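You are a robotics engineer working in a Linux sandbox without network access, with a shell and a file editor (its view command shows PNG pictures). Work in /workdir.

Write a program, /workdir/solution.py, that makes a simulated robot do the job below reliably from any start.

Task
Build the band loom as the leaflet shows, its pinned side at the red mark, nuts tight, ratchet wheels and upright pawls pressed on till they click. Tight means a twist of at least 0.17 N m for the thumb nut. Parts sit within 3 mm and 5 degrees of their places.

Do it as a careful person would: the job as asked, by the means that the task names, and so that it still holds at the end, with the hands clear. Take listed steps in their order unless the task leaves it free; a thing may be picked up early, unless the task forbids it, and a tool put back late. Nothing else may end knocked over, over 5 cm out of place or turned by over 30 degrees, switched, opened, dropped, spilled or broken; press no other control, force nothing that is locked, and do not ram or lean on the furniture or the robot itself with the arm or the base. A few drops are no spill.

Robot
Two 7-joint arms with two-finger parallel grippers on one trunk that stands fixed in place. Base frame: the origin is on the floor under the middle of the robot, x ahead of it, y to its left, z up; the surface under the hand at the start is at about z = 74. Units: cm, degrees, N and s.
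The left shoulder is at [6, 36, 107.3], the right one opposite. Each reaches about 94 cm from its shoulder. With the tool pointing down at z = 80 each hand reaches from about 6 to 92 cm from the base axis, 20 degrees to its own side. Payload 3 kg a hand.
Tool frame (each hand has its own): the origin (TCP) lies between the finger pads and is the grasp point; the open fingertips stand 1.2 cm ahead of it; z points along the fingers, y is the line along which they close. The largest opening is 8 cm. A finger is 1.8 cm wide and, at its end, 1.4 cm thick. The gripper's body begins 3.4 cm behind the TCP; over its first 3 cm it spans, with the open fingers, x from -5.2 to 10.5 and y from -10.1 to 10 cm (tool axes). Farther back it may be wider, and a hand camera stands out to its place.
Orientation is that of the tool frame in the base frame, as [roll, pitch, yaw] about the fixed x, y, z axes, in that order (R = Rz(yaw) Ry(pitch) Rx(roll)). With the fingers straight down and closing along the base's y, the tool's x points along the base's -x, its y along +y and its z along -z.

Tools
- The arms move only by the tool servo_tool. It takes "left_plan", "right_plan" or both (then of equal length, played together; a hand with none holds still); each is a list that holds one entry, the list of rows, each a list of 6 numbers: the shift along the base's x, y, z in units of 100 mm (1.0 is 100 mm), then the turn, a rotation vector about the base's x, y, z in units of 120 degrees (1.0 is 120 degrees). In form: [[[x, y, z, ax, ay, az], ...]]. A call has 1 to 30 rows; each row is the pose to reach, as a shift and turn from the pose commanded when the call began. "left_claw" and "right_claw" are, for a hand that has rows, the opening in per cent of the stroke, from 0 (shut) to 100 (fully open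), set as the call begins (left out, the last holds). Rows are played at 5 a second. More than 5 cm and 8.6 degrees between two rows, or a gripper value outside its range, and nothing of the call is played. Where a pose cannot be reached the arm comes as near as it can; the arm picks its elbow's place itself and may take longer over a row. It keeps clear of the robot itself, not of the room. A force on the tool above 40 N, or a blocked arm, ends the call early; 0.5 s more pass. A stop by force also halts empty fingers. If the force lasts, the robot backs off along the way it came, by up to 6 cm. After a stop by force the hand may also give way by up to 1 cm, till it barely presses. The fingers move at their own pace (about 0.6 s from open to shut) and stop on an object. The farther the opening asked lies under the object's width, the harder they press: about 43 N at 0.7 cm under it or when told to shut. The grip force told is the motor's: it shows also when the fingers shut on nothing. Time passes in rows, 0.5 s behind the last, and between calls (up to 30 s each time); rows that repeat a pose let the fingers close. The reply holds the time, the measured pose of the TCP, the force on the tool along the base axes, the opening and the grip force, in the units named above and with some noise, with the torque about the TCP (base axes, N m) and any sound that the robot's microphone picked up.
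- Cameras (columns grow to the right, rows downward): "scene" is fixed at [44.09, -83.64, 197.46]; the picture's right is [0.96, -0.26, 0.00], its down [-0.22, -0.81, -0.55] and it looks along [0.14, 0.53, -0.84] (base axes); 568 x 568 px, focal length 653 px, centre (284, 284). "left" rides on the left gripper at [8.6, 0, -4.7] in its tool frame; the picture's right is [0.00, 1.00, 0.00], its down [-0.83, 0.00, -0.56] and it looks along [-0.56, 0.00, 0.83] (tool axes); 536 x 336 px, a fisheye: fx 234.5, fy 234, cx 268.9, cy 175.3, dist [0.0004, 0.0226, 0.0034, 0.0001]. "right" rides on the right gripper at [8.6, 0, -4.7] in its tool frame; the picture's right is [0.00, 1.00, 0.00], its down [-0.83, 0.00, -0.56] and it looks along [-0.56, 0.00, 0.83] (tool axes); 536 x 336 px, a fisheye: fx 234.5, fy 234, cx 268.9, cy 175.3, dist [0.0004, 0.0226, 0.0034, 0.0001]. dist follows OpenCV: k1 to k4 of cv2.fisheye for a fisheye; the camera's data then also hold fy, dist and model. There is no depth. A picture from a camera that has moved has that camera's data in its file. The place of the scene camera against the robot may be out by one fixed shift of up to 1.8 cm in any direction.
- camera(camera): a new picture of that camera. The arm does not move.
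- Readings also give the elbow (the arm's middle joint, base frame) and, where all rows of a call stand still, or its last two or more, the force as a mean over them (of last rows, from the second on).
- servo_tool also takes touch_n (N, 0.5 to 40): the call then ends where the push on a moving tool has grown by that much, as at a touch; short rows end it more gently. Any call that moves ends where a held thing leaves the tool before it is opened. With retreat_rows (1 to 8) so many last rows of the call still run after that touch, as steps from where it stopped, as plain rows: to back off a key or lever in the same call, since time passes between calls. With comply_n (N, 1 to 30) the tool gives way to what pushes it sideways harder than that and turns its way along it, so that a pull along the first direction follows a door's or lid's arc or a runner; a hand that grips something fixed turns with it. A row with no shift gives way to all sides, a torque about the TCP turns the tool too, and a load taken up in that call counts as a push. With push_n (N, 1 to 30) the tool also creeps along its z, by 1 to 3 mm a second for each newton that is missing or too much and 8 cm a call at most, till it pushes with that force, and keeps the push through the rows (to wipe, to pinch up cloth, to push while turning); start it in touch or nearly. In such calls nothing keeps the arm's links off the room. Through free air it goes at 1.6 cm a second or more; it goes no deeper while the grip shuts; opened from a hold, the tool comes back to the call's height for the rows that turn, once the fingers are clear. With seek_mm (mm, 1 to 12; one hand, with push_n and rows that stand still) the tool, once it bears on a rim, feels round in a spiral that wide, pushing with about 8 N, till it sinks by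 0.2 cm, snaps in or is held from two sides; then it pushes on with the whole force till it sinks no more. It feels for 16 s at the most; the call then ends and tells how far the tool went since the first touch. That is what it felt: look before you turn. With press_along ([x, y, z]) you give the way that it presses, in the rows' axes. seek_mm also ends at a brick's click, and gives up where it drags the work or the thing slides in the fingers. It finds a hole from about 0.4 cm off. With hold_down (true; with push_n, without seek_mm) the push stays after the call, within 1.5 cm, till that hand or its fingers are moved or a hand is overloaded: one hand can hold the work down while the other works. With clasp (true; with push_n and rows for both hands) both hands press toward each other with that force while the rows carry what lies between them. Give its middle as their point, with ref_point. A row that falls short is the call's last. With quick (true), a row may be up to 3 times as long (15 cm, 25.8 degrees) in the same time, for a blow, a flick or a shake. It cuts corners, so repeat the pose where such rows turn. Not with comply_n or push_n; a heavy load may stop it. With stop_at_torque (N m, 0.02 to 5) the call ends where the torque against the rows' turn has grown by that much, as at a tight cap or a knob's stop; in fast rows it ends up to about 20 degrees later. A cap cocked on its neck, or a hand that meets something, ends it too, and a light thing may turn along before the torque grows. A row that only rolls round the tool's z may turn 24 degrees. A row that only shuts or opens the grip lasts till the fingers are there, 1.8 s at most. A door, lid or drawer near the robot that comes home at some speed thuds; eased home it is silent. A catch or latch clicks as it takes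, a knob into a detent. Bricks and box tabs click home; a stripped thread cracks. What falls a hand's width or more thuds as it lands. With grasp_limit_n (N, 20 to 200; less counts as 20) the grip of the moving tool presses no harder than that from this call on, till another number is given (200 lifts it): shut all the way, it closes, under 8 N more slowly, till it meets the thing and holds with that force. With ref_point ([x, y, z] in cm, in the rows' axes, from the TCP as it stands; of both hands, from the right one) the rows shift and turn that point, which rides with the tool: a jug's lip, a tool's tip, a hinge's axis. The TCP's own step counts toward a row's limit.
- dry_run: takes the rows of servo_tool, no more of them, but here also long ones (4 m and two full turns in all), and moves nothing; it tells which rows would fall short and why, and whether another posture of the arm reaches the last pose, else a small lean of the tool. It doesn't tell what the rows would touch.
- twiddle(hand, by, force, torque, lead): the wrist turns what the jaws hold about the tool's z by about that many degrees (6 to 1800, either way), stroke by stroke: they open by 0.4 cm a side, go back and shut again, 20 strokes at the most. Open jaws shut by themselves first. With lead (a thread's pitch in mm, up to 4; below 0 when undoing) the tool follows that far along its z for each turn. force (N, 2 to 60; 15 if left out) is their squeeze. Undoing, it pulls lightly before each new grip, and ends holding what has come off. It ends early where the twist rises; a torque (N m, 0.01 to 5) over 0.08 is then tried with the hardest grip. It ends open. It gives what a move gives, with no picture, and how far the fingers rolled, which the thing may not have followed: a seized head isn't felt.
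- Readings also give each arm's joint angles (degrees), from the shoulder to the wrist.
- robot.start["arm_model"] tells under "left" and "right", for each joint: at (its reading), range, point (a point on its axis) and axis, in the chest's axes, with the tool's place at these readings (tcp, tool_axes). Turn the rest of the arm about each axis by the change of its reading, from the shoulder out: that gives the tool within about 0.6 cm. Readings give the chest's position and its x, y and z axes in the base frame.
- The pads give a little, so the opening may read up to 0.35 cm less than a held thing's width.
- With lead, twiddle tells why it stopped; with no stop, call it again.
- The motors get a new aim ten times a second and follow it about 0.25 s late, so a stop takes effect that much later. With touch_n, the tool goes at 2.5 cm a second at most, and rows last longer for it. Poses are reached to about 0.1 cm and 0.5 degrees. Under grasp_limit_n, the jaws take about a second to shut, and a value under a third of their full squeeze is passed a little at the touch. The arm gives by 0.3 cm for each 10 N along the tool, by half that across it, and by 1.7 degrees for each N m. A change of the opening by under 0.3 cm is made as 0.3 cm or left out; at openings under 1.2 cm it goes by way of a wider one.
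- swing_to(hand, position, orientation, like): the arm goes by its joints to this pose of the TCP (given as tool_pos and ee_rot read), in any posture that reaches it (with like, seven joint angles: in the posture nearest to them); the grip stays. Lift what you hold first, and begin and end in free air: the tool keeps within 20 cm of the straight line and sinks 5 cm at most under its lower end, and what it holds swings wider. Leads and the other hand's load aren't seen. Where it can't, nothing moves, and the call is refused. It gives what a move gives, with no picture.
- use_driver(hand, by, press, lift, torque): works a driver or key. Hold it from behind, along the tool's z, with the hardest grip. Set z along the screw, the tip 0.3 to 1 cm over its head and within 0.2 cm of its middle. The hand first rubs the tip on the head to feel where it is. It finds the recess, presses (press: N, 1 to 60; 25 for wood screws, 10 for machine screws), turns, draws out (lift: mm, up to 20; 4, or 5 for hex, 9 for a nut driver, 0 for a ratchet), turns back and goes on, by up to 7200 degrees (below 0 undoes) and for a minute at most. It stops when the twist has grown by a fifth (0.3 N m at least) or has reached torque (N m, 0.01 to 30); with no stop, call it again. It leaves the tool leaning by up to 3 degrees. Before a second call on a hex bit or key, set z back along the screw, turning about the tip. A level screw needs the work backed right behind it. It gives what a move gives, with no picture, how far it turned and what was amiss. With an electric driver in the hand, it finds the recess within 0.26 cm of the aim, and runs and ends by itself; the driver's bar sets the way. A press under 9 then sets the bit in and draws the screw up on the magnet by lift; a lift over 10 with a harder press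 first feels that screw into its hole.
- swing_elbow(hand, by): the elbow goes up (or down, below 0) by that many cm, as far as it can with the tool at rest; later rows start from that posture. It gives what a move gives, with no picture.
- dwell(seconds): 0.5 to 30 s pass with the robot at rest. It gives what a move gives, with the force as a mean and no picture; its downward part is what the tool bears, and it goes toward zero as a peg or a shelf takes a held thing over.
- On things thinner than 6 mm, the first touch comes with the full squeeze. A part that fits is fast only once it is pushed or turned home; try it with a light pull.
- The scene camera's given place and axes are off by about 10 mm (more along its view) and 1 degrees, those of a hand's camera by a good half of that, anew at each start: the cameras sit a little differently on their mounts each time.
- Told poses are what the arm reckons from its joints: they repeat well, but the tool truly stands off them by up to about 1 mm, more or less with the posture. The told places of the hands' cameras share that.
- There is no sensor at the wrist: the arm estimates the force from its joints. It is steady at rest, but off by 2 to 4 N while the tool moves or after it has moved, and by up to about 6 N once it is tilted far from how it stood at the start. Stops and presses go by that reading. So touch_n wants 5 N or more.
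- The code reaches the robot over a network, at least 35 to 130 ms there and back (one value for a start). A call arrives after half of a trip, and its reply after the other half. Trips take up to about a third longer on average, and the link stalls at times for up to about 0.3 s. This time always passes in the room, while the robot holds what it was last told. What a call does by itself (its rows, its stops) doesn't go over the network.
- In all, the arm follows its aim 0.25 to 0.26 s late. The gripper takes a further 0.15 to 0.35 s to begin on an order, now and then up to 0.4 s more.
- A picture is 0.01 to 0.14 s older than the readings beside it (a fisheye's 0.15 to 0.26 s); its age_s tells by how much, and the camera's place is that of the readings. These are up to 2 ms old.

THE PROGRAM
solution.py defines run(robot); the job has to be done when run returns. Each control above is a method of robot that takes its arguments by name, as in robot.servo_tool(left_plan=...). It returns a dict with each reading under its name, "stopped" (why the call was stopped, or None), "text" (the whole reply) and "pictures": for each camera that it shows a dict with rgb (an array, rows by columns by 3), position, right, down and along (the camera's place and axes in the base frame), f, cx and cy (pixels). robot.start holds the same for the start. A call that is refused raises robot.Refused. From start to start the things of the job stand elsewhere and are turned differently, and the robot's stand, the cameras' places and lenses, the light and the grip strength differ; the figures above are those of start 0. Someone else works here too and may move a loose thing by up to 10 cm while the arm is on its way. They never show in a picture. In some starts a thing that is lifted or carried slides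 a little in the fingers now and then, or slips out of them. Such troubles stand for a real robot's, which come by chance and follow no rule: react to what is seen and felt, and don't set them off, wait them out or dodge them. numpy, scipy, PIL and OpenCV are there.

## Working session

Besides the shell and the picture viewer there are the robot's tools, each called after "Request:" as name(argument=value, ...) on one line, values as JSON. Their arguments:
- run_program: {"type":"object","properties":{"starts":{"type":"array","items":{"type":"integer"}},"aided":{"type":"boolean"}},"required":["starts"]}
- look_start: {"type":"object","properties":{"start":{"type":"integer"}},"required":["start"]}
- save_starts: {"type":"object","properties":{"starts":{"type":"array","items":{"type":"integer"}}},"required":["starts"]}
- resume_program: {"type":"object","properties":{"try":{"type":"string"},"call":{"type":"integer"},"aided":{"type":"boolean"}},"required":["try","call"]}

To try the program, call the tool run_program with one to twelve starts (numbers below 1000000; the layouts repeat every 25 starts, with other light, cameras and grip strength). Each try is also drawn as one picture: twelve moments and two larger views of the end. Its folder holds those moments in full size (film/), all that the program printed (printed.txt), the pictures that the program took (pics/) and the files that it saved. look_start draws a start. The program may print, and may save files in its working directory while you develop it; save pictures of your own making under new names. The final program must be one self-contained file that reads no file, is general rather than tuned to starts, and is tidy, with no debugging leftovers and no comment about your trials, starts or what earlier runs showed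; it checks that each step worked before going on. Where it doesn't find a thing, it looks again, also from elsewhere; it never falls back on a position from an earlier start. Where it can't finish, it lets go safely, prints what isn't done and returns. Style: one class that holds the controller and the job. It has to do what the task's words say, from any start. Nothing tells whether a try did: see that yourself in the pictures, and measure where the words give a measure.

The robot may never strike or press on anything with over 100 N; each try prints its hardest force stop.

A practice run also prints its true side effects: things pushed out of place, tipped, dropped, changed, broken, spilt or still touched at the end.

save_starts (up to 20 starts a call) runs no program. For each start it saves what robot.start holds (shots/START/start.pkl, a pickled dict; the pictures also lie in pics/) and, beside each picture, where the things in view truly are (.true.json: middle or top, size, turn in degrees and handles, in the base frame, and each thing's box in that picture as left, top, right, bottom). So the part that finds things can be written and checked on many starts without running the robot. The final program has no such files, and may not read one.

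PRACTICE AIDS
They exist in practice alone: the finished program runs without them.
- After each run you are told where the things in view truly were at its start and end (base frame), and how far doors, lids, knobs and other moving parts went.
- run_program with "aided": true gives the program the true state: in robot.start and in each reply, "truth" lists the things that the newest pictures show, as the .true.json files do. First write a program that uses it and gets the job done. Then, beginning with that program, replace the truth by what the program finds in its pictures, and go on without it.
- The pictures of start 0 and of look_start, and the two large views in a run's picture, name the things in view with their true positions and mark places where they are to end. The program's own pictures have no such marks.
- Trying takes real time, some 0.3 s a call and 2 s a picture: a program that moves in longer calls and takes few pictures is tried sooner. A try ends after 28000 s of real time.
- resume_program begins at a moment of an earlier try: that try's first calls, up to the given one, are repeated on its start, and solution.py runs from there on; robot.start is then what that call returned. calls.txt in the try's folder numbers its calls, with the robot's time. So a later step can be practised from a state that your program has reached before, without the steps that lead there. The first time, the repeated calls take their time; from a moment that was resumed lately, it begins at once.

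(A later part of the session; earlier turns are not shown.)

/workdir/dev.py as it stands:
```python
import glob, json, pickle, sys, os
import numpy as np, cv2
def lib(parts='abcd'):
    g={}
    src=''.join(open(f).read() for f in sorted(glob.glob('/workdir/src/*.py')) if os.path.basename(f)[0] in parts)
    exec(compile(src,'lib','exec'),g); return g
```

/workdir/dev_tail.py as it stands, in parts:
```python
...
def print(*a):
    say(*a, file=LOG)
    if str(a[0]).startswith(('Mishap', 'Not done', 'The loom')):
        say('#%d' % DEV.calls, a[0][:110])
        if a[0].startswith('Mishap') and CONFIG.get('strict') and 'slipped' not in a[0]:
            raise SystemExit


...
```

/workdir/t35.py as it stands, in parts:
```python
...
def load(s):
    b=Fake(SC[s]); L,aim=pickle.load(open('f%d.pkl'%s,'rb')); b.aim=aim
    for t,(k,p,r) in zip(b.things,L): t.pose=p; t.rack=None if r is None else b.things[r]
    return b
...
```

```bash
cd /workdir && sed -n '/^== 27/,$p' runs/032_start37/log.txt | cut -c1-210 | head -150
```

```text
== 27: call 858 t=1730 cpu=66
   step press on pawl
   pick pawl left at [64.3, 22.9, 75.5] z[-0.0, 0.0, -1.0] w1.8 cost 0.8 -> [54.5, -9.2, 80.6]
   #861 best142 of 1 (pawl) share 0.93 n81 step [0.07, 0.05, 0.0, 0.0, 0.01, 0.29]
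   #861 colour pawl 0.97 n554
   #864 closed True w1.72
   #867 swing_to {'hand': 'left', 'position': [54.0, 8.0, 104.0], 'orientation': [180, -90, 0], 'like': [45, 5, 0, 145, -130, 68, -18]} stop=- l p[53.94, 7.97, 103.95] F[0.6, -0.9, 2.2] w1.71
   #871 best143 of 1 (base) share 0.80 n675 step [-0.04, -0.01, 0.11, -0.08, 0.08, 0.16]
   #871 colour rail 0.87 n165
   #874 closed True w1.44
   #876 fit144 (pawl) share 0.80 n85 step [0.04, 0.04, -0.08, -0.0, 0.09, -0.37]
   #876 best145 of 1 (pawl) share 0.88 n91 step [0.01, 0.05, -0.01, -0.01, -0.03, -1.09]
   #876 best146 of 1 (pawl) share 0.87 n90 step [0.0, -0.0, 0.0, -0.0, 0.03, 0.02]
   #876 held pawl [0.05, 0.09, -0.09, -0.01, 0.06, -1.46]
   #876 fit147 base share 0.85 n431 step [0.07, -0.0, -0.14, 0.04, 0.01, -0.12]
   #880 lined up in 4: miss [-0.055, -0.032, -0.03, 0.035, 0.322, -0.324]
   #881 servo_tool {'touch_n': 7} stop=stopped in row 7 (left hand): the force on the tool changed by as much l p[52.9, -9.23, 80.02] F[0.1, -1.8, -0.7] w1.71
   #882 servo_tool {'seek_mm': 3, 'push_n': 30, 'press_along': [0.9999477375855108, 0.009901841701507437, -0.0025447256311439182]} stop=stopped in row 3 (left hand): it sank and bears again, or is held from l p
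   #882 TEXT the left tool went since the first touch: [0.8, 0.09, -0.05] | heard: snap | stopped in row 3 (left hand): it sank and bears again, or is held from two sides; the commanded pose is now the measured
   seated pawl off [-0.09, 0.18, -0.25, -0.18, -0.45, -0.16]
   #890 fit148 base share 0.82 n562 step [-0.09, -0.11, -0.01, 0.03, 0.02, -1.07]
   #890 fit149 pawl share 0.89 n87 step [-0.15, -0.01, -0.02, 0.07, 0.3, 0.11]
   #890 sits pawl True
   #897 swing_to {'hand': 'left', 'position': [48.0, 47.0, 105.0], 'orientation': [180, 0, 180], 'like': [-6, -18, -6, 140, -3, 58, -10]} stop=- l p[47.96, 46.97, 105.04] F[-0.5, -0.3, -0.5] w2.92
== 28: call 897 t=1804 cpu=67
   step press on pawl
   pick pawl left at [61.0, 32.1, 75.5] z[-0.0, 0.0, -1.0] w1.8 cost 1.0 -> [54.8, -22.8, 80.6]
   #901 best150 of 1 (pawl) share 0.99 n87 step [-0.04, -0.06, 0.02, -0.0, 0.01, 0.25]
   #901 colour pawl 0.97 n554
   #904 closed True w1.72
   #908 swing_to {'hand': 'left', 'position': [54.0, 8.0, 104.0], 'orientation': [180, -90, 0], 'like': [45, 5, 0, 145, -130, 68, -18]} stop=- l p[53.99, 7.92, 103.99] F[1.3, -2.1, 0.5] w1.71
   #912 best151 of 1 (base) share 0.76 n868 step [-0.01, 0.09, 0.13, -0.02, 0.01, 0.02]
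   #912 colour rail 0.90 n270
   #915 closed True w1.44
   #917 fit152 (pawl) share 0.27 n31 step [-0.09, 0.01, -0.09, -0.01, 0.0, 0.09]
   #917 best153 of 75 (pawl) share 0.85 n95 step [0.01, 0.07, -0.01, -0.48, -2.53, -6.55]
   #917 best154 of 1 (pawl) share 0.83 n92 step [-0.03, -0.0, 0.02, 0.04, -0.45, -0.19]
   #917 held pawl [-0.08, 0.08, -0.09, -0.48, -2.53, -6.46] SLID
   #917 fit155 base share 0.91 n449 step [0.07, 0.04, -0.15, 0.03, -0.01, -0.06]
Mishap: the pawl has slid in the fingers.
== rec917: call 917 t=1846 cpu=69
   #924 swing_to {'hand': 'left', 'position': [48.0, 47.0, 105.0], 'orientation': [180, 0, 180], 'like': [-6, -18, -6, 140, -3, 58, -10]} stop=- l p[47.99, 47.01, 104.93] F[-0.2, -1.0, -1.0] w1.71
   #928 fit156 (pawl) share 0.85 n98 step [-0.01, -0.03, 0.07, 0.01, 0.15, -0.04]
   #928 best157 of 1 (pawl) share 0.85 n97 step [-0.02, 0.0, 0.01, 0.05, -0.37, -0.18]
   #928 held pawl [-0.01, -0.03, 0.07, 0.01, 0.15, -0.04] SLID
   FIND PART pawl [61.43, 32.0, 74.01] rpy [0.0, 0.0, -0.2]
   #952 fallen pawl share 0.99 from [61.38, 32.14, 74.28] rpy [21.2, 0.5, 2.4] to [61.49, 32.0, 74.05] rpy [-0.0, 0.0, 0.3]
   #952 colour pawl 0.98 n3324
   FIND AGAIN base
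   #956 best158 of 1 (base) share 0.87 n1338 step [0.03, 0.08, 0.04, 0.09, -0.13, 0.16]
   #956 colour base 0.68 n735
   found base moved [0.0, 0.1, 0.0, 0.1, -0.1, 0.2]
== 28: call 956 t=1931 cpu=75
   step press on pawl
   pick pawl left at [61.0, 32.0, 75.6] z[-0.0, -0.0, -1.0] w1.8 cost 1.0 -> [54.8, -22.7, 80.6]
   #961 best159 of 1 (pawl) share 0.98 n86 step [-0.04, -0.03, -0.01, -0.0, 0.0, 0.25]
   #961 colour pawl 0.96 n554
   #964 closed True w1.72
   #966 servo_tool {} stop=stopped in row 1 (left hand): the held thing left the tool; the comman l p[60.81, 32.12, 78.45] F[-0.8, -1.7, 0.4] w0.00
   LOST pawl at [61.3, 32.1, 76.9] from [61.5, 32.0, 74.0]
Mishap: the pawl slipped from the fingers.
== rec966: call 966 t=1950 cpu=75
   FIND PART pawl [61.39, 32.06, 74.0] rpy [0.0, 0.0, 2.6]
   #989 fallen pawl share 0.98 from [60.9, 32.03, 75.04] rpy [177.9, -9.8, -8.7] to [61.06, 31.84, 74.04] rpy [-0.0, 0.0, -4.3]
   #989 colour pawl 0.98 n3324
   FIND AGAIN base
   #993 best160 of 1 (base) share 0.88 n1358 step [0.01, -0.01, 0.02, 0.05, -0.06, 0.01]
   #993 colour base 0.69 n732
   found base moved [0.0, -0.0, 0.0, 0.0, -0.1, 0.0]
== 28: call 993 t=2006 cpu=80
   step press on pawl
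   pick pawl left at [60.6, 31.9, 75.5] z[-0.0, -0.0, -1.0] w1.8 cost 1.0 -> [54.8, -22.7, 80.6]
   #998 best161 of 1 (pawl) share 0.97 n85 step [-0.05, -0.02, 0.01, -0.0, 0.01, -0.22]
   #998 colour pawl 0.96 n554
   #1001 closed True w1.72
   #1005 swing_to {'hand': 'left', 'position': [54.0, 8.0, 104.0], 'orientation': [180, -90, 0], 'like': [45, 5, 0, 145, -130, 68, -18]} stop=- l p[54.01, 7.99, 104.05] F[0.0, -2.0, 1.6] w1.71
   #1009 best162 of 1 (base) share 0.77 n883 step [-0.03, 0.03, 0.11, -0.01, 0.07, -0.27]
   #1009 colour rail 0.90 n270
   #1012 closed True w1.44
   #1014 fit163 (pawl) share 0.29 n31 step [0.19, -0.02, -0.08, -0.0, -0.08, -0.08]
   #1014 best164 of 75 (pawl) share 0.87 n103 step [-0.13, 0.13, 0.07, -0.14, -3.23, -6.93]
   #1014 best165 of 1 (pawl) share 0.86 n101 step [-0.01, 0.01, 0.01, 0.02, -0.56, -0.3]
   #1014 held pawl [0.06, 0.1, -0.01, -0.14, -3.31, -7.0] SLID
   #1014 fit166 base share 0.89 n441 step [0.06, -0.03, -0.12, 0.04, 0.01, 0.11]
Mishap: the pawl has slid in the fingers.
== rec1014: call 1014 t=2052 cpu=82
   #1021 swing_to {'hand': 'left', 'position': [48.0, 47.0, 105.0], 'orientation': [180, 0, 180], 'like': [-6, -18, -6, 140, -3, 58, -10]} stop=- l p[48.0, 47.0, 105.01] F[0.3, -0.1, 0.5] w1.71
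   #1025 fit167 (pawl) share 0.62 n77 step [0.19, -0.01, -0.02, 0.0, -0.01, -0.23]
   #1025 best168 of 75 (pawl) share 0.85 n110 step [-0.07, 0.05, 0.05, 0.3, -4.01, -2.12]
   #1025 best169 of 1 (pawl) share 0.85 n109 step [-0.0, 0.0, 0.0, 0.02, -0.05, -0.02]
   #1025 held pawl [0.12, 0.03, 0.03, 0.3, -4.02, -2.35] SLID
   FIND AGAIN base
   #1034 best170 of 1 (base) share 0.89 n1360 step [0.03, 0.07, 0.01, 0.03, -0.05, 0.11]
   #1034 colour base 0.69 n734
   found base moved [0.0, 0.1, 0.0, 0.0, -0.0, 0.1]
== 28: call 1034 t=2099 cpu=84
   step press on pawl
   pick pawl left at [74.5, -3.0, 75.5] z[-0.0, 0.0, -1.0] w1.8 cost 2.3 -> [54.8, -22.7, 80.6]
   #1039 best171 of 1 (pawl) share 0.97 n86 step [0.09, -0.03, 0.02, -0.01, -0.0, 0.26]
   #1039 colour pawl 0.97 n554
   #1042 closed True w1.72
   #1046 swing_to {'hand': 'left', 'position': [54.0, 8.0, 104.0], 'orientation': [180, -90, 0], 'like': [45, 5, 0, 145, -130, 68, -18]} stop=stopped (left hand): the held thing left the tool; the commanded pos
   #1046 TEXT heard: thud | stopped (left hand): the held thing left the tool; the commanded pose is now the measured one
   #1047 TEXT heard: thud
   #1050 best172 of 1 (base) share 0.75 n851 step [-0.01, -0.03, 0.13, -0.01, 0.05, -0.24]
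   #1050 colour rail 0.89 n270
   #1053 closed True w1.44
   #1055 fit173 (pawl) share 0.22 n17 step [-0.17, 0.04, -0.02, 0.01, -0.05, 0.03]
   #1055 best174 of 75 (pawl) share 0.44 n31 step [0.22, 0.02, -0.98, 0.04, -13.03, -0.38]
   #1055 best175 of 75 (pawl) share 0.48 n33 step [-0.03, -0.0, 0.02, 0.04, -0.27, -0.04]
   #1055 held pawl [0.05, 0.06, -1.0, 0.05, -13.08, -0.35] SLID
   #1055 fit176 base share 0.89 n473 step [0.03, -0.0, -0.15, 0.02, 0.01, 0.14]
Mishap: the pawl has slid in the fingers.
== rec1055: call 1055 t=2145 cpu=87
   #1062 swing_to {'hand': 'left', 'position': [48.0, 47.0, 105.0], 'orientation': [180, 0, 180], 'like': [-6, -18, -6, 140, -3, 58, -10]} stop=- l p[47.96, 47.0, 105.03] F[-0.3, -0.8, 0.4] w0.00
   #1066 fit177 (pawl) share 0.37 n25 step [0.03, 0.02, 0.0, 0.01, 0.1, -0.01]
   #1066 best178 of 75 (pawl) share 0.37 n25 step [-0.02, -0.01, 0.01, -0.09, 0.62, 0.31]
   #1066 held pawl [0.03, 0.02, 0.0, 0.01, 0.1, -0.01] SLID
   #1068 servo_tool {'touch_n': 6} stop=stopped in row 5 (left hand): the force on the tool changed by as much l p[74.79, -2.98, 75.4] F[0.1, -2.0, 1.7] w0.00
   FIND PART pawl [75.09, -3.03, 74.02] rpy [-0.0, -0.0, 0.3]
   #1090 fallen pawl share 0.48 from [93.48, -14.09, 83.55] rpy [-170.1, 44.1, -17.8] to [92.31, -13.73, 83.04] rpy [-3.2, 40.7, -23.7]
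   #1090 colour pawl 0.28 n2302
   #1123 fallen pawl share 0.27 from [101.33, 32.03, 84.75] rpy [97.1, 17.4, 45.3] to [101.7, 32.77, 84.47] rpy [-18.5, -0.0, -41.8]
Mishap: the pawl cannot be found.
== rec1123: call 1123 t=2274 cpu=97
   FIND PART pawl [101.7, 32.77, 84.47] rpy [-18.5, -0.0, -41.8]
   #1142 fallen pawl share 0.57 from [114.37, 44.35, 78.98] rpy [82.3, -18.4, -141.8] to [112.85, 45.11, 80.24] rpy [-15.9, 15.4, -52.0]
   #1142 colour pawl 0.77 n2216
   FIND AGAIN base
   #1146 best179 of 1 (base) share 0.88 n1345 step [0.0, 0.03, 0.03, 0.02, -0.03, 0.07]
   #1146 colour base 0.69 n734
   found base moved [0.0, 0.0, 0.0, 0.0, -0.0, 0.1]
== 28: call 1146 t=2324 cpu=100
   step press on pawl
   DRAG pawl
Mishap: the pawl is out of reach.
Not done: press on pawl.
== end: call 1147 t=2330 cpu=103
```

```bash
cd /workdir && sed -n '/^== 25/,$p' runs/032_start38/log.txt | cut -c1-230 | head -24; echo ------; sed -n '/^== 25/,$p' runs/032_start29/log.txt | cut -c1-230 | head -60; echo -----; sed -n '/^== 26/,$p' runs/032_start26/log.txt | cut -c1-230 | head -50
```

```text
== 25: call 769 t=1509 cpu=60
   step press on wheel
   pick wheel right at [87.1, -33.8, 76.3] z[0.17, -0.02, -0.98] w2.4 cost 1.9 -> [53.9, 0.8, 83.6]
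   #773 best136 of 3 (wheel) share 0.65 n79 step [0.32, -0.03, -0.01, 0.0, 0.0, -1.92]
   #773 colour wheel 0.95 n220
   #776 closed True w2.29
Mishap: it found no way there; nothing moved.
== rec779: call 779 t=1530 cpu=60
   #780 swing_to {'hand': 'left', 'position': [48.0, 47.0, 105.0], 'orientation': [180, 0, 180], 'like': [-6, -18, -6, 140, -3, 58, -10]} stop=- l p[47.99, 47.01, 104.94] F[1.1, 0.0, 1.7] w4.96
Mishap: it found no way there; nothing moved.
== rec781: call 781 t=1533 cpu=60
Mishap: it found no way there; nothing moved.
== rec782: call 782 t=1533 cpu=60
Mishap: it found no way there; nothing moved.
== rec783: call 783 t=1533 cpu=60
Mishap: it found no way there; nothing moved.
== rec784: call 784 t=1533 cpu=60
Mishap: it found no way there; nothing moved.
Mishap: it found no way there; nothing moved.
Mishap: it found no way there; nothing moved.
Not done: press on wheel, press on wheel, press on pawl, press on pawl.
== end: call 787 t=1533 cpu=60
------
== 25: call 763 t=1480 cpu=59
   step press on wheel
   pick wheel right at [83.9, -36.4, 76.2] z[0.0, -0.0, -1.0] w2.4 cost 1.3 -> [53.7, -0.8, 83.5]
   #767 best134 of 3 (wheel) share 0.65 n77 step [0.14, 0.01, 0.02, 0.01, -0.01, -1.41]
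   #767 colour wheel 0.92 n220
   #770 closed True w2.26
Mishap: it found no way there; nothing moved.
== rec773: call 773 t=1500 cpu=60
   #774 swing_to {'hand': 'left', 'position': [48.0, 47.0, 105.0], 'orientation': [180, 0, 180], 'like': [-6, -18, -6, 140, -3, 58, -10]} stop=- l p[48.05, 47.01, 104.99] F[1.3, -0.5, -1.9] w4.91
Mishap: it found no way there; nothing moved.
== rec775: call 775 t=1504 cpu=60
   #776 swing_to {'hand': 'right', 'position': [48.0, -47.0, 105.0], 'orientation': [180, 0, 180], 'like': [-6, -18, -6, 140, -3, 58, -10]} stop=- r p[47.97, -46.97, 105.02] F[1.1, 1.1, 0.0] w2.22
   #779 fit135 (wheel) share 0.27 n28 step [-0.1, 0.02, 0.04, 0.0, 0.14, -0.1]
   #779 best136 of 25 (wheel) share 0.36 n38 step [0.04, -0.06, -0.08, -0.0, 3.77, -0.0]
   #779 best137 of 25 (wheel) share 0.36 n38 step [-0.01, 0.01, 0.01, -0.0, -0.48, 0.08]
   #779 held wheel [-0.06, -0.04, -0.05, 0.01, 3.91, -0.1] SLID
   #781 servo_tool {'touch_n': 6} stop=stopped in row 7 (right hand): the force on the tool changed by as muc r p[72.12, -12.13, 76.36] F[1.6, 1.6, 0.3] w2.26
   FIND AGAIN base
   #787 best138 of 1 (base) share 0.82 n1206 step [0.04, -0.15, 0.16, -0.06, 0.21, 0.1]
   #787 colour base 0.50 n781
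   found base moved [0.0, -0.2, 0.2, -0.1, 0.2, 0.1]
== 25: call 787 t=1533 cpu=61
   step press on wheel
   pick wheel right at [72.0, -12.0, 76.2] z[-0.0, 0.0, -1.0] w2.4 cost 1.1 -> [53.8, -1.0, 83.7]
   #790 best139 of 3 (wheel) share 0.67 n85 step [0.08, -0.1, 0.01, 0.0, -0.0, 5.34]
   #790 colour wheel 0.84 n220
   #793 closed True w2.26
   #797 swing_to {'hand': 'right', 'position': [54.0, -8.0, 104.0], 'orientation': [180, -90, 0], 'like': [45, 5, 0, 145, -130, 68, -18]} stop=- r p[53.98, -7.99, 104.02] F[0.8, -1.5, -1.0] w2.22
   #801 best140 of 1 (base) share 0.73 n855 step [-0.1, -0.1, 0.11, -0.06, -0.06, 0.06]
   #801 colour rail 0.72 n269
   #804 closed True w1.40
   #806 fit141 (wheel) share 0.39 n43 step [0.18, -0.05, -0.08, -0.01, -0.22, 0.03]
   #806 best142 of 25 (wheel) share 0.50 n54 step [0.08, -0.04, -0.15, 0.02, 5.07, -0.02]
   #806 best143 of 25 (wheel) share 0.50 n53 step [-0.02, -0.0, 0.01, -0.01, -0.14, -0.06]
   #806 held wheel [0.26, -0.1, -0.23, 0.01, 4.85, 0.0] SLID
   #806 fit144 base share 0.84 n414 step [-0.03, 0.08, 0.03, 0.01, -0.02, -0.16]
Mishap: the wheel has slid in the fingers.
== rec806: call 806 t=1574 cpu=63
   #813 swing_to {'hand': 'right', 'position': [48.0, -47.0, 105.0], 'orientation': [180, 0, 180], 'like': [-6, -18, -6, 140, -3, 58, -10]} stop=- r p[47.96, -46.98, 105.06] F[0.6, 1.7, -0.7] w2.22
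Mishap: the right hand has no room where it is to go.
== rec813: call 813 t=1591 cpu=64
Mishap: the right hand has no room where it is to go.
== rec813: call 813 t=1591 cpu=65
Mishap: the right hand has no room where it is to go.
Mishap: the right hand has no room where it is to go.
Mishap: the right hand has no room where it is to go.
Not done: press on wheel, press on wheel, press on pawl, press on pawl.
== end: call 813 t=1591 cpu=68
-----
== 26: call 877 t=1795 cpu=64
   step press on wheel
   pick wheel right at [90.8, -14.9, 76.7] z[0.54, 0.03, -0.84] w2.4 cost 4.8 -> [75.0, -3.0, 74.0]
   #881 best137 of 3 (wheel) share 0.89 n112 step [0.04, -0.06, 0.04, 0.0, -0.01, -0.14]
   #881 colour wheel 0.94 n220
   #884 closed True w2.20
   #889 fit138 (wheel) share 0.49 n41 step [0.2, -0.0, 0.04, 0.01, -0.26, 0.07]
   #889 best139 of 25 (wheel) share 0.51 n46 step [0.04, -0.0, 0.01, -0.01, -2.0, 0.16]
   #889 held wheel [0.2, -0.0, 0.04, 0.01, -0.26, 0.07]
   pick wheel right at [75.0, -3.0, 76.2] z[-0.0, 0.0, -1.0] w2.4 cost 1.0 -> [53.8, -10.8, 83.8]
   #897 best140 of 3 (wheel) share 0.66 n84 step [-0.02, 0.08, 0.02, -0.01, 0.0, -3.82]
   #897 colour wheel 0.60 n220
   #900 closed True w2.34
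   #903 swing_to {'hand': 'right', 'position': [54.0, -8.0, 104.0], 'orientation': [180, -90, 0], 'like': [45, 5, 0, 145, -130, 68, -18]} stop=- r p[53.98, -7.99, 103.98] F[0.7, -0.4, 2.5] w2.32
   #907 best141 of 1 (base) share 0.70 n597 step [-0.06, 0.05, 0.01, 0.22, 0.09, -0.64]
   #907 colour rail 0.89 n172
   #910 closed True w1.44
   #912 fit142 (wheel) share 0.41 n45 step [-0.09, -0.0, 0.05, -0.01, -0.03, 0.1]
   #912 best143 of 25 (wheel) share 0.54 n58 step [0.11, 0.04, -0.15, -0.01, 4.39, -0.01]
   #912 best144 of 25 (wheel) share 0.52 n57 step [-0.04, 0.02, 0.03, -0.01, 0.1, -0.01]
   #912 held wheel [0.02, 0.04, -0.09, -0.02, 4.36, 0.08] SLID
   #912 fit145 base share 0.81 n385 step [0.07, -0.01, -0.05, 0.01, -0.02, 0.2]
Mishap: the wheel has slid in the fingers.
== rec912: call 912 t=1871 cpu=67
   #919 swing_to {'hand': 'right', 'position': [48.0, -47.0, 105.0], 'orientation': [180, 0, 180], 'like': [-6, -18, -6, 140, -3, 58, -10]} stop=- r p[48.0, -46.97, 104.95] F[-1.5, 0.1, -1.6] w2.32
Mishap: the right hand has no room where it is to go.
== rec919: call 919 t=1888 cpu=68
Mishap: the right hand has no room where it is to go.
== rec919: call 919 t=1888 cpu=68
Mishap: the right hand has no room where it is to go.
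== rec919: call 919 t=1888 cpu=69
Mishap: the right hand has no room where it is to go.
== rec919: call 919 t=1888 cpu=70
Mishap: the right hand has no room where it is to go.
Mishap: the right hand has no room where it is to go.
Mishap: the right hand has no room where it is to go.
Not done: press on wheel, press on pawl, press on pawl.
== end: call 919 t=1888 cpu=73
```

```bash
cd /workdir && sed -n '/^== 28/,$p' runs/032_start35/log.txt | cut -c1-230 | head -40; echo ------; sed -n '/^== 04/,$p' runs/032_start40/log.txt | cut -c1-200 | head -90
```

```text
== 28: call 905 t=1738 cpu=78
   step press on pawl
   pick pawl left at [63.4, 35.4, 75.5] z[0.0, -0.0, -1.0] w1.8 cost 0.8 -> [60.3, -14.9, 80.7]
   #908 best167 of 1 (pawl) share 0.91 n61 step [0.03, -0.09, -0.01, 0.0, -0.01, -0.11]
   #908 colour pawl 0.98 n554
   #911 closed True w1.71
   #914 swing_to {'hand': 'left', 'position': [54.0, 8.0, 104.0], 'orientation': [180, -90, 0], 'like': [45, 5, 0, 145, -130, 68, -18]} stop=- l p[53.98, 7.99, 104.0] F[1.5, 1.6, -2.1] w1.71
   #918 best168 of 1 (base) share 0.79 n902 step [0.01, -0.02, -0.03, -0.01, -0.1, 0.03]
   #918 colour rail 0.26 n270
Mishap: the loom could not be held.
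== rec918: call 918 t=1768 cpu=78
   #925 swing_to {'hand': 'left', 'position': [48.0, 47.0, 105.0], 'orientation': [180, 0, 180], 'like': [-6, -18, -6, 140, -3, 58, -10]} stop=- l p[48.0, 47.01, 104.97] F[0.5, -1.6, -2.6] w1.71
   #929 fit169 (pawl) share 0.92 n102 step [-0.01, 0.02, -0.03, 0.01, -0.13, -0.14]
   #929 best170 of 1 (pawl) share 0.91 n101 step [-0.01, 0.02, 0.0, 0.03, -0.58, -0.35]
   #929 held pawl [-0.01, 0.02, -0.03, 0.01, -0.13, -0.14]
   FIND AGAIN base
   #938 best171 of 1 (base) share 0.82 n1199 step [0.04, -0.04, -0.08, -0.01, -0.04, -0.04]
   #938 colour base 0.60 n739
   found base moved [0.0, -0.0, -0.1, -0.0, -0.0, -0.0]
== 28: call 938 t=1811 cpu=79
   step press on pawl
   pick pawl left at [77.5, 3.0, 75.5] z[-0.0, 0.0, -1.0] w1.8 cost 2.2 -> [60.3, -15.0, 80.6]
   #943 best172 of 1 (pawl) share 0.96 n66 step [0.05, 0.03, -0.0, 0.0, 0.0, 0.34]
   #943 colour pawl 0.97 n554
   #946 closed True w1.71
   #950 swing_to {'hand': 'left', 'position': [54.0, 8.0, 104.0], 'orientation': [180, -90, 0], 'like': [45, 5, 0, 145, -130, 68, -18]} stop=- l p[53.94, 7.99, 104.03] F[1.1, 0.7, -3.2] w1.71
   #954 best173 of 1 (base) share 0.80 n904 step [-0.04, -0.0, 0.03, 0.0, -0.08, 0.03]
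   #954 colour rail 0.26 n269
Mishap: the loom could not be held.
== rec954: call 954 t=1852 cpu=79
   #961 swing_to {'hand': 'left', 'position': [48.0, 47.0, 105.0], 'orientation': [180, 0, 180], 'like': [-6, -18, -6, 140, -3, 58, -10]} stop=- l p[47.95, 46.99, 105.0] F[0.7, -0.7, -2.1] w1.71
   #965 fit174 (pawl) share 0.91 n102 step [0.0, -0.02, -0.04, 0.01, -0.33, -0.11]
   #965 best175 of 1 (pawl) share 0.93 n104 step [-0.02, 0.01, 0.01, 0.04, -0.52, -0.12]
   #965 held pawl [0.0, -0.02, -0.04, 0.01, -0.33, -0.11]
   FIND AGAIN base
   #974 best176 of 1 (base) share 0.83 n1206 step [-0.01, 0.03, -0.04, 0.01, -0.0, 0.03]
   #974 colour base 0.61 n739
   found base moved [-0.0, 0.0, -0.0, 0.0, -0.0, 0.0]
== 28: call 974 t=1896 cpu=80
   step press on pawl
------
== 04: call 189 t=354 cpu=30
   step set in heddle
   pick heddle left at [68.4, 29.3, 88.7] z[-0.0, 0.0, -1.0] w0.6 cost 0.6 -> [59.8, -9.6, 76.1]
   #193 best40 of 1 (board rack) share 0.78 n194 step [-0.03, -0.02, -0.11, -0.05, -0.0, -0.02]
   #193 colour heddle 0.93 n394
   #196 closed True w0.61
   #198 servo_tool {} stop=stopped in row 3 (left hand): the held thing left the tool; the comman l p[68.4, 29.3, 99.62] F[-1.6, -0.1, 1.0] w0.00
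   LOST heddle at [68.4, 29.3, 85.3] from [68.4, 29.3, 74.3]
Mishap: the heddle slipped from the fingers.
== rec198: call 198 t=371 cpu=30
   #199 swing_to {'hand': 'left', 'position': [48.0, 47.0, 105.0], 'orientation': [180, 0, 180], 'like': [-6, -18, -6, 140, -3, 58, -10]} stop=- l p[48.01, 47.02, 104.94] F[1.2, 0.9, 1.6] w0.00
   FIND PART heddle [68.42, 29.32, 74.0] rpy [0.0, 0.0, -73.9]
   #217 fallen heddle share 0.97 from [68.28, 29.67, 76.43] rpy [99.0, -87.3, -173.7] to [68.3, 29.71, 76.59] rpy [-166.9, 89.9, -60.7]
   #217 colour heddle 0.92 n2628
   FIND AGAIN base
   #221 best41 of 1 (base) share 0.89 n1012 step [0.03, 0.0, -0.05, 0.02, -0.11, -0.04]
   #221 colour base 0.68 n1065
   found base moved [0.0, 0.0, -0.0, 0.0, -0.1, -0.0]
== 04: call 221 t=417 cpu=33
   step set in heddle
   pick heddle left at [64.7, 42.0, 77.5] z[0.21, -0.71, -0.67] w7.7 cost 6.1 -> [72.0, 0.0, 74.0]
   #228 best42 of 1 (heddle) share 0.88 n336 step [-0.03, 0.04, -0.04, 0.04, 0.01, -0.0]
   #228 colour heddle 0.92 n871
   #231 closed True w7.62
   #235 fit43 (heddle) share 0.91 n77 step [-0.09, 0.01, -0.03, 0.04, 0.29, -0.4]
   #235 best44 of 1 (heddle) share 0.90 n77 step [0.02, 0.0, 0.0, 0.02, -0.2, -0.14]
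   #235 held heddle [-0.09, 0.01, -0.03, 0.04, 0.29, -0.4]
   #237 servo_tool {'touch_n': 6} stop=stopped in row 7 (left hand): the force on the tool changed by as much l p[71.0, -0.05, 86.77] F[-1.2, 3.0, -1.7] w7.62
   pick heddle right at [72.0, 0.0, 88.3] z[0.0, 0.0, -1.0] w0.6 cost 0.5 -> [59.8, -9.6, 76.1]
   #246 best45 of 1 (heddle) share 0.17 n35 step [0.88, -0.08, 0.01, -0.0, 0.01, -4.34]
   FIND PART heddle [72.0, 0.0, 74.0] rpy [-0.0, 0.0, -0.0]
   #264 fallen heddle share 0.96 from [73.06, -0.23, 74.37] rpy [96.4, -87.3, 83.6] to [73.15, -0.09, 74.43] rpy [65.8, -89.9, 114.2]
   #264 colour heddle 0.94 n2612
   pick heddle right at [83.5, -0.1, 75.8] z[0.67, -0.0, -0.74] w7.7 cost 6.5 -> [60.0, -11.0, 90.4]
   #270 best46 of 1 (heddle) share 0.89 n271 step [-0.04, 0.06, -0.04, -0.01, 0.03, -0.13]
   #270 colour heddle 0.97 n803
   #272 servo_tool {'touch_n': 9} stop=stopped in row 3 (right hand): the arm was blocked (forearm on somethi r p[81.06, 0.04, 78.55] F[1.3, 0.2, -2.5] w8.00
   #273 closed False w8.00
   FIND PART heddle [73.11, -0.04, 74.39] rpy [90.4, -89.9, 89.5]
   #292 fallen heddle share 0.97 from [73.18, -0.23, 74.11] rpy [10.8, -88.0, 170.1] to [73.13, -0.08, 74.4] rpy [-58.5, 89.9, -58.5]
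   #292 colour heddle 0.94 n2624
   pick heddle right at [83.4, -0.1, 75.8] z[0.67, -0.0, -0.74] w7.7 cost 6.4 -> [60.0, -11.0, 90.4]
   #298 best47 of 1 (heddle) share 0.67 n202 step [-0.04, -0.03, -0.04, -0.0, 0.01, 0.08]
   #298 colour heddle 0.97 n805
   #300 servo_tool {'touch_n': 9} stop=stopped in row 2 (right hand): the arm was blocked; the commanded pose r p[80.82, -0.09, 78.64] F[1.9, -0.2, -1.9] w8.00
   #301 closed False w8.00
   FIND PART heddle [73.09, -0.11, 74.36] rpy [-70.0, 89.9, -69.9]
   #320 fallen heddle share 0.97 from [73.1, -0.31, 74.24] rpy [29.6, -87.5, 150.3] to [73.14, -0.07, 74.4] rpy [27.9, -89.9, 152.1]
   #320 colour heddle 0.94 n2624
   pick heddle right at [83.4, -0.1, 75.8] z[0.67, -0.0, -0.74] w7.7 cost 6.5 -> [60.0, -11.0, 90.4]
   #326 best48 of 1 (heddle) share 0.91 n278 step [-0.06, 0.01, -0.03, -0.0, 0.03, -0.1]
   #326 colour heddle 0.97 n806
   #328 servo_tool {'touch_n': 9} stop=stopped in row 4 (right hand): the arm was blocked; the commanded pose r p[81.5, -0.09, 78.69] F[2.1, -0.2, -0.5] w8.00
   #329 closed False w8.00
   FIND PART heddle [73.08, -0.06, 74.37] rpy [58.0, -90.0, 121.9]
   #348 fallen heddle share 0.96 from [73.23, 0.14, 74.74] rpy [-96.1, 86.9, -96.2] to [73.16, -0.07, 74.4] rpy [-65.6, 89.9, -65.6]
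   #348 colour heddle 0.95 n2628
   pick heddle right at [83.5, -0.1, 75.8] z[0.67, -0.0, -0.74] w7.7 cost 6.5 -> [60.0, -11.0, 90.4]
   #354 best49 of 1 (heddle) share 0.94 n283 step [-0.07, 0.02, -0.02, -0.02, 0.02, -0.09]
   #354 colour heddle 0.97 n804
   #356 servo_tool {'touch_n': 9} stop=stopped in row 3 (right hand): the arm was blocked (forearm on somethi r p[81.38, -0.18, 78.62] F[1.4, -1.6, -1.0] w8.00
   #357 closed False w8.00
   FIND PART heddle [73.09, -0.05, 74.39] rpy [-83.3, 89.9, -83.4]
   #376 fallen heddle share 0.97 from [73.34, -0.3, 74.32] rpy [29.6, -89.3, 151.7] to [73.15, -0.09, 74.4] rpy [45.7, -90.0, 134.3]
   #376 colour heddle 0.95 n2624
   pick heddle right at [83.5, -0.1, 75.8] z[0.67, -0.0, -0.74] w7.7 cost 6.5 -> [60.0, -11.0, 90.4]
   #382 best50 of 1 (heddle) share 0.92 n278 step [-0.04, 0.03, -0.01, -0.02, 0.01, -0.08]
   #382 colour heddle 0.97 n806
   #383 servo_tool {'right_claw': 100.0} stop=stopped in row 2 (right hand): the arm was blocked; the commanded pose r p[80.53, -0.02, 78.84] F[0.9, -0.5, -1.0] w8.00
   #384 servo_tool {'touch_n': 9} stop=stopped in row 3 (right hand): the arm was blocked; the commanded pose r p[81.02, -0.07, 78.47] F[1.2, -0.9, -1.0] w8.00
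   #385 closed False w8.00
   FIND PART heddle [73.11, -0.06, 74.4] rpy [69.0, -89.9, 111.0]
   #404 fallen heddle share 0.97 from [72.97, -0.32, 74.16] rpy [9.3, -87.9, 172.0] to [73.15, -0.09, 74.43] rpy [76.3, -89.9, 103.7]
   #404 colour heddle 0.95 n2624
   pick heddle right at [83.5, -0.1, 75.8] z[0.67, -0.0, -0.74] w7.7 cost 6.4 -> [60.0, -11.0, 90.4]
   #410 best51 of 1 (heddle) share 0.94 n284 step [-0.07, 0.04, -0.02, -0.02, 0.02, -0.12]
   #410 colour heddle 0.97 n800
   #412 servo_tool {'touch_n': 9} stop=stopped in row 3 (right hand): the arm was blocked (forearm on somethi r p[80.49, -0.01, 79.28] F[2.6, -1.2, -1.3] w8.00
   #413 closed False w8.00
   FIND PART heddle [73.08, -0.05, 74.41] rpy [98.3, -89.9, 81.7]
   #432 fallen heddle share 0.95 from [73.0, -0.27, 74.3] rpy [88.3, -88.5, 92.7] to [73.13, -0.08, 74.4] rpy [51.4, -90.0, 128.7]
   #432 colour heddle 0.95 n2624
Mishap: no heddle could be taken.
== rec432: call 432 t=828 cpu=56
   #436 swing_to {'hand': 'left', 'position': [48.0, 47.0, 105.0], 'orientation': [180, 0, 180], 'like': [-6, -18, -6, 140, -3, 58, -10]} stop=- l p[47.95, 47.01, 105.02] F[0.4, 1.6, 0.6] w8.00
   #436 TEXT stops so far: 7
   FIND AGAIN base
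   #440 best52 of 1 (base) share 0.89 n1006 step [-0.11, 0.02, 0.02, -0.04, -0.12, 0.51]
   #440 colour base 0.63 n1089
   found base moved [-0.1, 0.0, 0.0, -0.0, -0.1, 0.5]
```

```bash
cd /workdir && grep -H "LOST\|SLID" runs/032_*/log.txt | sed 's/runs.032_start//; s/.log.txt//' | cut -c1-140; python3 - <<'EOF'
import pickle,glob,sys
import dev
G=dev.lib('abcdefgh')
for s in (37,38,40,34,48,26,35,39,27,29,33,61):
    out=[]
    for tag in ('site','03','11','19','25'):
        try: st,n=pickle.load(open('runs/032_start%d/ck_%s.pkl'%(s,tag),'rb'))
        except Exception as e: continue
        r=st['readings']
        out.append('%s L%s R%s'%(tag,[int(x) for x in r['left_joint angles']],[int(x) for x in r['right_joint angles']]))
    if s in(38,29,33,40): print(s,'\n   '.join(out))
    else: print(s,out[-1])
EOF
```

```text
26:   LOST rail at [72.0, 69.0, 78.2] from [65.1, -2.9, 74.0]
26:   #157 held board [-0.28, 0.0, 0.06, -0.01, 9.19, 0.08] SLID
26:   #194 held board [0.86, 0.01, 0.77, -0.05, -0.86, 0.05] SLID
26:   #912 held wheel [0.02, 0.04, -0.09, -0.02, 4.36, 0.08] SLID
29:   #218 held roller [0.06, -0.01, 0.18, -0.05, 9.12, -0.07] SLID
29:   LOST rail at [71.9, 60.0, 76.5] from [71.9, 60.0, 74.0]
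29:   #335 held rail [0.97, 0.05, 0.15, -0.01, 1.94, -0.24] SLID
29:   #338 held rail [0.01, -0.02, -0.04, -0.0, -0.2, -0.01] SLID
29:   #342 held rail [0.01, -0.01, -0.0, -0.01, -0.09, 0.01] SLID
29:   #779 held wheel [-0.06, -0.04, -0.05, 0.01, 3.91, -0.1] SLID
29:   #806 held wheel [0.26, -0.1, -0.23, 0.01, 4.85, 0.0] SLID
33:   #121 held plain [0.29, 0.01, 2.24, -0.01, -0.08, 0.26] SLID
33:   #158 held board [-0.0, 0.05, 0.48, 0.04, -1.13, 0.08] SLID
33:   #828 held wheel [-0.02, 0.09, 0.35, -0.01, 5.28, 0.03] SLID
34:   #283 held roller [0.2, -0.02, 0.17, -0.0, 6.54, 0.29] SLID
37:   LOST rail at [72.1, 54.0, 82.5] from [72.1, 54.0, 74.0]
37:   #917 held pawl [-0.08, 0.08, -0.09, -0.48, -2.53, -6.46] SLID
37:   #928 held pawl [-0.01, -0.03, 0.07, 0.01, 0.15, -0.04] SLID
37:   LOST pawl at [61.3, 32.1, 76.9] from [61.5, 32.0, 74.0]
37:   #1014 held pawl [0.06, 0.1, -0.01, -0.14, -3.31, -7.0] SLID
37:   #1025 held pawl [0.12, 0.03, 0.03, 0.3, -4.02, -2.35] SLID
37:   #1055 held pawl [0.05, 0.06, -1.0, 0.05, -13.08, -0.35] SLID
37:   #1066 held pawl [0.03, 0.02, 0.0, 0.01, 0.1, -0.01] SLID
38:   LOST rail at [56.7, -12.2, 88.3] from [56.7, -12.2, 74.0]
38:   #185 held board [0.04, 0.04, -0.15, -0.12, -24.2, -0.54] SLID
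38:   #188 held board [-0.05, 0.01, 0.03, -0.01, 0.01, 0.08] SLID
39:   #147 held board [0.11, 0.01, -0.2, -0.04, -26.24, 0.05] SLID
39:   #151 held board [0.01, 0.01, -0.0, -0.02, -0.04, 0.07] SLID
39:   #174 held board [0.06, -0.01, 0.77, -0.03, 2.69, 0.08] SLID
39:   LOST board at [78.8, -1.7, 91.8] from [84.1, 35.9, 74.4]
39:   LOST board at [76.8, 8.7, 76.7] from [76.8, 8.6, 73.9]
39:   #350 held warp [-0.07, -0.07, -0.24, -0.0, 8.69, -0.2] SLID
39:   #360 held warp [0.01, 0.01, 0.13, 0.0, 14.61, 0.16] SLID
39:   #363 held warp [0.03, 0.01, 0.25, 0.01, -0.17, 0.01] SLID
39:   LOST wheel at [88.4, -36.4, 76.4] from [88.4, -36.4, 74.0]
39:   #1038 held pawl [-0.01, 0.05, -0.25, 0.37, -0.79, -5.2] SLID
39:   #1048 held pawl [0.13, 0.04, -0.03, -0.01, 0.1, -6.84] SLID
40:   LOST heddle at [68.4, 29.3, 85.3] from [68.4, 29.3, 74.3]
48:   #230 held roller [-0.33, -0.02, -0.1, -0.08, 4.21, 0.12] SLID
61:   #296 held cloth [-0.08, -0.03, -0.08, 0.01, 9.39, 0.11] SLID
37 25 L[-124, 42, 117, 138, -40, 69, 17] R[43, 19, -8, 116, 3, 44, -45]
38 site L[-1, -18, -12, 141, -5, 56, -10] R[13, 36, 8, 77, -5, 65, 3]
   03 L[-19, -18, 4, 141, 1, 56, -16] R[9, 21, 5, 126, -3, 32, 18]
   11 L[13, 41, 37, 92, -28, 55, -29] R[-1, -18, -12, 141, -4, 57, -11]
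   19 L[-78, -35, 58, 139, 33, 65, -41] R[24, 5, -10, 136, 1, 37, 1]
   25 L[-77, -58, 98, 116, 64, 69, -106] R[97, 40, -118, 139, 37, 68, -44]
40 site L[-23, 17, 17, 105, -4, 40, -184] R[2, 17, 15, 105, -13, 42, -154]
   03 L[-20, -18, 5, 141, 2, 56, -16] R[6, 21, 8, 126, -5, 32, 18]
34 25 L[-91, -57, 98, 119, 63, 67, -91] R[-120, 49, 115, 138, -45, 74, 21]
48 25 L[-89, -56, 98, 119, 62, 67, -107] R[-14, -18, 0, 141, 0, 56, -14]
26 25 L[-24, 16, 49, 129, -18, 41, -54] R[55, -42, -62, 138, -39, 69, 16]
35 25 L[-87, -60, 101, 108, 64, 71, -96] R[56, -44, -63, 138, -41, 70, 17]
39 25 L[-6, -18, -7, 141, -2, 56, -12] R[17, 8, 13, 120, -2, 51, 2]
27 25 L[-79, -56, 99, 117, 62, 67, -104] R[53, -39, -61, 139, -37, 67, 14]
29 site L[-20, 16, 14, 105, -3, 40, -185] R[1, 17, 15, 105, -14, 41, -154]
   03 L[-20, -18, 5, 141, 2, 56, -16] R[2, 21, 10, 126, -5, 33, 17]
   11 L[56, 37, -12, 89, 9, 54, -50] R[-8, -18, -5, 141, -2, 56, -13]
   19 L[-70, -29, 51, 140, 26, 62, -36] R[14, 5, -2, 137, 0, 37, 1]
   25 L[-6, -18, -7, 141, -3, 56, -12] R[9, 2, 15, 128, 0, 49, 0]
33 site L[-23, 17, 17, 105, -4, 40, -184] R[4, 16, 12, 105, -12, 41, -155]
   03 L[-13, -18, 0, 141, 0, 56, -14] R[13, 22, 6, 122, -3, 35, 22]
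   11 L[26, 31, 16, 102, -11, 48, -40] R[2, -18, -16, 141, -6, 56, -9]
   19 L[-130, 36, 121, 139, -34, 65, 12] R[20, 8, -2, 133, 0, 38, -114]
   25 L[-80, -48, 102, 121, 56, 61, -105] R[21, -22, -34, 141, -14, 58, -2]
61 25 L[-78, -54, 98, 121, 61, 65, -89] R[13, -20, -27, 141, -11, 57, -6]
```

```bash
cd /workdir && python3 - <<'EOF'
import pickle,glob,sys
for s in (38,33):
    for tag in range(11,26):
        st,n=pickle.load(open('runs/032_start%d/ck_%02d.pkl'%(s,tag),'rb'))
        r=st['readings']
        print(s,tag,n,' '.join('%s%s e%s p%s'%(h[0],[int(x) for x in r[h+'_joint angles']],[int(x) for x in r[h+'_elbow']],[int(x) for x in r[h+'_tool_pos']]) for h in('left','right')))
st=pickle.load(open('shots/0/start.pkl','rb')); print(st['arm_model']['left']['range'],st['arm_model']['right']['range'])
EOF
sed -n '/^== 19/,/^== 22/p' runs/032_start26/log.txt | grep -v TEXT | cut -c1-250 | head -40
```

```text
38 11 398 l[13, 41, 37, 92, -28, 55, -29] e[29, 24, 126] p[54, -12, 90] r[-1, -18, -12, 141, -4, 57, -11] e[3, -37, 139] p[47, -47, 104]
38 12 417 l[-31, -18, 16, 141, 6, 57, -19] e[4, 32, 139] p[47, 47, 104] r[28, 39, 9, 83, -7, 58, -50] e[28, -22, 126] p[64, 5, 92]
38 13 464 l[-23, 50, 63, 98, -49, 64, -65] e[33, 39, 124] p[64, 5, 91] r[-1, -18, -13, 141, -4, 56, -10] e[3, -37, 139] p[47, -46, 104]
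38 14 482 l[-131, 35, 121, 139, -32, 65, 11] e[1, 51, 135] p[47, 47, 104] r[9, 18, 1, 116, 0, 44, -48] e[23, -32, 134] p[64, -24, 92]
38 15 528 l[-130, 35, 121, 139, -33, 65, 11] e[1, 52, 135] p[47, 47, 104] r[23, 19, -12, 116, 6, 44, -2] e[23, -30, 134] p[64, -24, 91]
38 16 547 l[-130, 36, 121, 139, -33, 65, 11] e[1, 52, 135] p[47, 47, 104] r[29, 26, 12, 104, -7, 49, -45] e[23, -23, 131] p[54, 5, 92]
38 17 594 l[-94, -28, 123, 120, 31, 48, -114] e[14, 17, 133] p[54, 5, 91] r[-2, -18, -11, 141, -4, 56, -10] e[3, -37, 139] p[48, -46, 104]
38 18 613 l[-78, -35, 58, 139, 33, 65, -41] e[9, 20, 135] p[47, 47, 104] r[9, 5, 4, 136, -1, 37, -45] e[16, -33, 138] p[54, -24, 92]
38 19 659 l[-78, -35, 58, 139, 33, 65, -41] e[9, 20, 135] p[47, 46, 104] r[24, 5, -10, 136, 1, 37, 1] e[16, -32, 137] p[54, -24, 91]
38 20 678 l[-105, -44, 123, 99, 42, 59, -100] e[19, 13, 126] p[64, 5, 91] r[11, -20, -24, 141, -9, 57, -6] e[2, -40, 139] p[47, -47, 104]
38 21 707 l[-84, -42, 62, 138, 39, 69, -45] e[11, 16, 133] p[47, 46, 105] r[37, 20, -26, 117, 13, 44, -27] e[22, -28, 134] p[64, -24, 91]
38 22 726 l[-80, -47, 105, 117, 54, 61, -101] e[9, 10, 127] p[54, 5, 91] r[24, -23, -37, 141, -16, 58, -1] e[2, -43, 138] p[47, -46, 105]
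38 23 746 l[-91, -51, 65, 137, 47, 76, -51] e[14, 13, 129] p[47, 46, 104] r[93, 31, -79, 134, 43, 48, -62] e[12, -17, 133] p[54, -24, 91]
38 24 758 l[-96, -62, 104, 97, 64, 73, -81] e[16, 7, 119] p[64, 5, 91] r[97, 40, -118, 139, 37, 68, -44] e[10, -17, 133] p[47, -46, 105]
38 25 769 l[-77, -58, 98, 116, 64, 69, -106] e[8, 7, 122] p[54, 5, 91] r[97, 40, -118, 139, 37, 68, -44] e[10, -17, 133] p[47, -46, 105]
33 11 350 l[26, 31, 16, 102, -11, 48, -40] e[25, 23, 130] p[55, -7, 90] r[2, -18, -16, 141, -6, 56, -9] e[3, -38, 139] p[48, -46, 105]
33 12 369 l[-7, -18, -7, 141, -2, 56, -12] e[3, 36, 139] p[48, 47, 105] r[32, 44, 8, 75, -6, 60, -48] e[29, -20, 124] p[64, 10, 92]
33 13 416 l[-16, 35, 45, 104, -30, 53, -75] e[29, 36, 129] p[64, 10, 91] r[0, -18, -14, 141, -5, 57, -10] e[3, -38, 139] p[47, -47, 104]
33 14 434 l[-49, -21, 33, 141, 13, 57, -25] e[6, 29, 139] p[48, 47, 104] r[15, 20, 0, 114, 0, 44, -45] e[24, -31, 134] p[64, -20, 92]
33 15 480 l[-49, -21, 33, 141, 13, 57, -25] e[5, 29, 139] p[48, 47, 105] r[38, 23, -24, 113, 13, 46, 61] e[23, -26, 133] p[64, -20, 91]
33 16 498 l[-49, -21, 33, 141, 13, 57, -25] e[5, 29, 139] p[48, 47, 105] r[37, 30, 6, 97, -3, 51, -44] e[23, -21, 130] p[55, 9, 92]
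33 17 545 l[-40, 39, 72, 122, -48, 55, -59] e[27, 44, 130] p[55, 9, 91] r[6, -19, -20, 141, -7, 57, -8] e[3, -39, 139] p[48, -46, 105]
33 18 563 l[-130, 36, 121, 139, -34, 65, 11] e[1, 52, 135] p[48, 46, 104] r[24, 7, -6, 133, 1, 38, -43] e[17, -31, 137] p[55, -20, 92]
33 19 612 l[-130, 36, 121, 139, -34, 65, 12] e[1, 52, 135] p[48, 46, 104] r[20, 8, -2, 133, 0, 38, -114] e[17, -32, 137] p[55, -20, 91]
33 20 631 l[-107, -42, 123, 103, 41, 57, -95] e[19, 14, 127] p[64, 9, 91] r[0, -18, -14, 141, -5, 57, -10] e[3, -38, 139] p[48, -46, 105]
33 21 652 l[-83, -41, 62, 138, 39, 69, -45] e[11, 17, 133] p[47, 46, 105] r[42, 24, -28, 113, 15, 46, -37] e[23, -25, 133] p[64, -20, 91]
33 22 672 l[-82, -42, 105, 122, 51, 57, -102] e[10, 12, 129] p[55, 9, 91] r[29, -24, -41, 141, -18, 59, 0] e[2, -44, 138] p[47, -46, 105]
33 23 708 l[-89, -49, 65, 138, 45, 74, -50] e[13, 14, 130] p[47, 46, 105] r[41, 8, -23, 133, 5, 38, -35] e[17, -30, 137] p[55, -20, 91]
33 24 728 l[-99, -52, 111, 102, 54, 65, -101] e[18, 10, 124] p[64, 9, 91] r[21, -22, -34, 141, -14, 58, -2] e[2, -42, 139] p[47, -47, 105]
33 25 739 l[-80, -48, 102, 121, 56, 61, -105] e[9, 10, 126] p[55, 9, 91] r[21, -22, -34, 141, -14, 58, -2] e[2, -42, 139] p[47, -47, 105]
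[[-164.0, 164.0], [-99.0, 99.0], [-164.0, 164.0], [6.0, 174.0], [-164.0, 164.0], [-33.0, 179.0], [-209.0, 119.0]] [[-164.0, 164.0], [-99.0, 99.0], [-164.0, 164.0], [6.0, 174.0], [-164.0, 164.0], [-33.0, 179.0], [-209.0, 119.0]]
== 19: call 626 t=1189 cpu=56
   step tighten nut
   #630 best118 of 1 (base) share 0.74 n524 step [-0.03, 0.02, 0.04, 0.04, -0.0, -0.47]
   #630 colour nut 0.88 n86
   #633 closed True w2.38
   #640 servo_tool {'stop_at_torque': 0.3} stop=stopped in row 5 (left hand): the torque grew by the amount asked; the l p[64.08, 13.55, 87.38] F[1.3, 0.1, 0.0] w2.43
   #643 twiddle {'hand': 'left', 'by': 45, 'force': 50, 'torque': 0.27} stop=the twist at the wrist rose to the torque asked for l p[64.09, 13.42, 87.37] F[0.7, -0.5, -0.2] w3.78
== 20: call 645 t=1234 cpu=57
   step tighten nut
   #650 best119 of 1 (base) share 0.81 n988 step [-0.05, -0.04, -0.0, 0.0, -0.03, 0.39]
   #650 colour nut 0.94 n87
   #653 closed True w2.38
   #660 servo_tool {'stop_at_torque': 0.3} stop=stopped in row 5 (right hand): the torque grew by the amount asked; th r p[64.1, -16.66, 87.31] F[1.7, 0.0, -0.2] w2.41
   #663 twiddle {'hand': 'right', 'by': 45, 'force': 50, 'torque': 0.27} stop=the twist at the wrist rose to the torque asked for r p[64.13, -16.5, 87.34] F[-0.2, -2.1, -1.7] w3.76
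== 21: call 665 t=1284 cpu=57
   step tighten nut
   #669 best120 of 1 (base) share 0.72 n661 step [0.06, 0.0, -0.06, -0.08, 0.03, -0.39]
   #669 colour nut 0.91 n88
   #672 closed True w2.41
   #679 servo_tool {'stop_at_torque': 0.3} stop=stopped in row 5 (left hand): the torque grew by the amount asked; the l p[54.56, 13.47, 87.31] F[0.7, 0.8, -0.9] w2.41
   #682 twiddle {'hand': 'left', 'by': 45, 'force': 50, 'torque': 0.27} stop=the twist at the wrist rose to the torque asked for l p[54.6, 13.43, 87.37] F[-1.2, -0.3, 2.6] w3.78
== 22: call 684 t=1328 cpu=57
```

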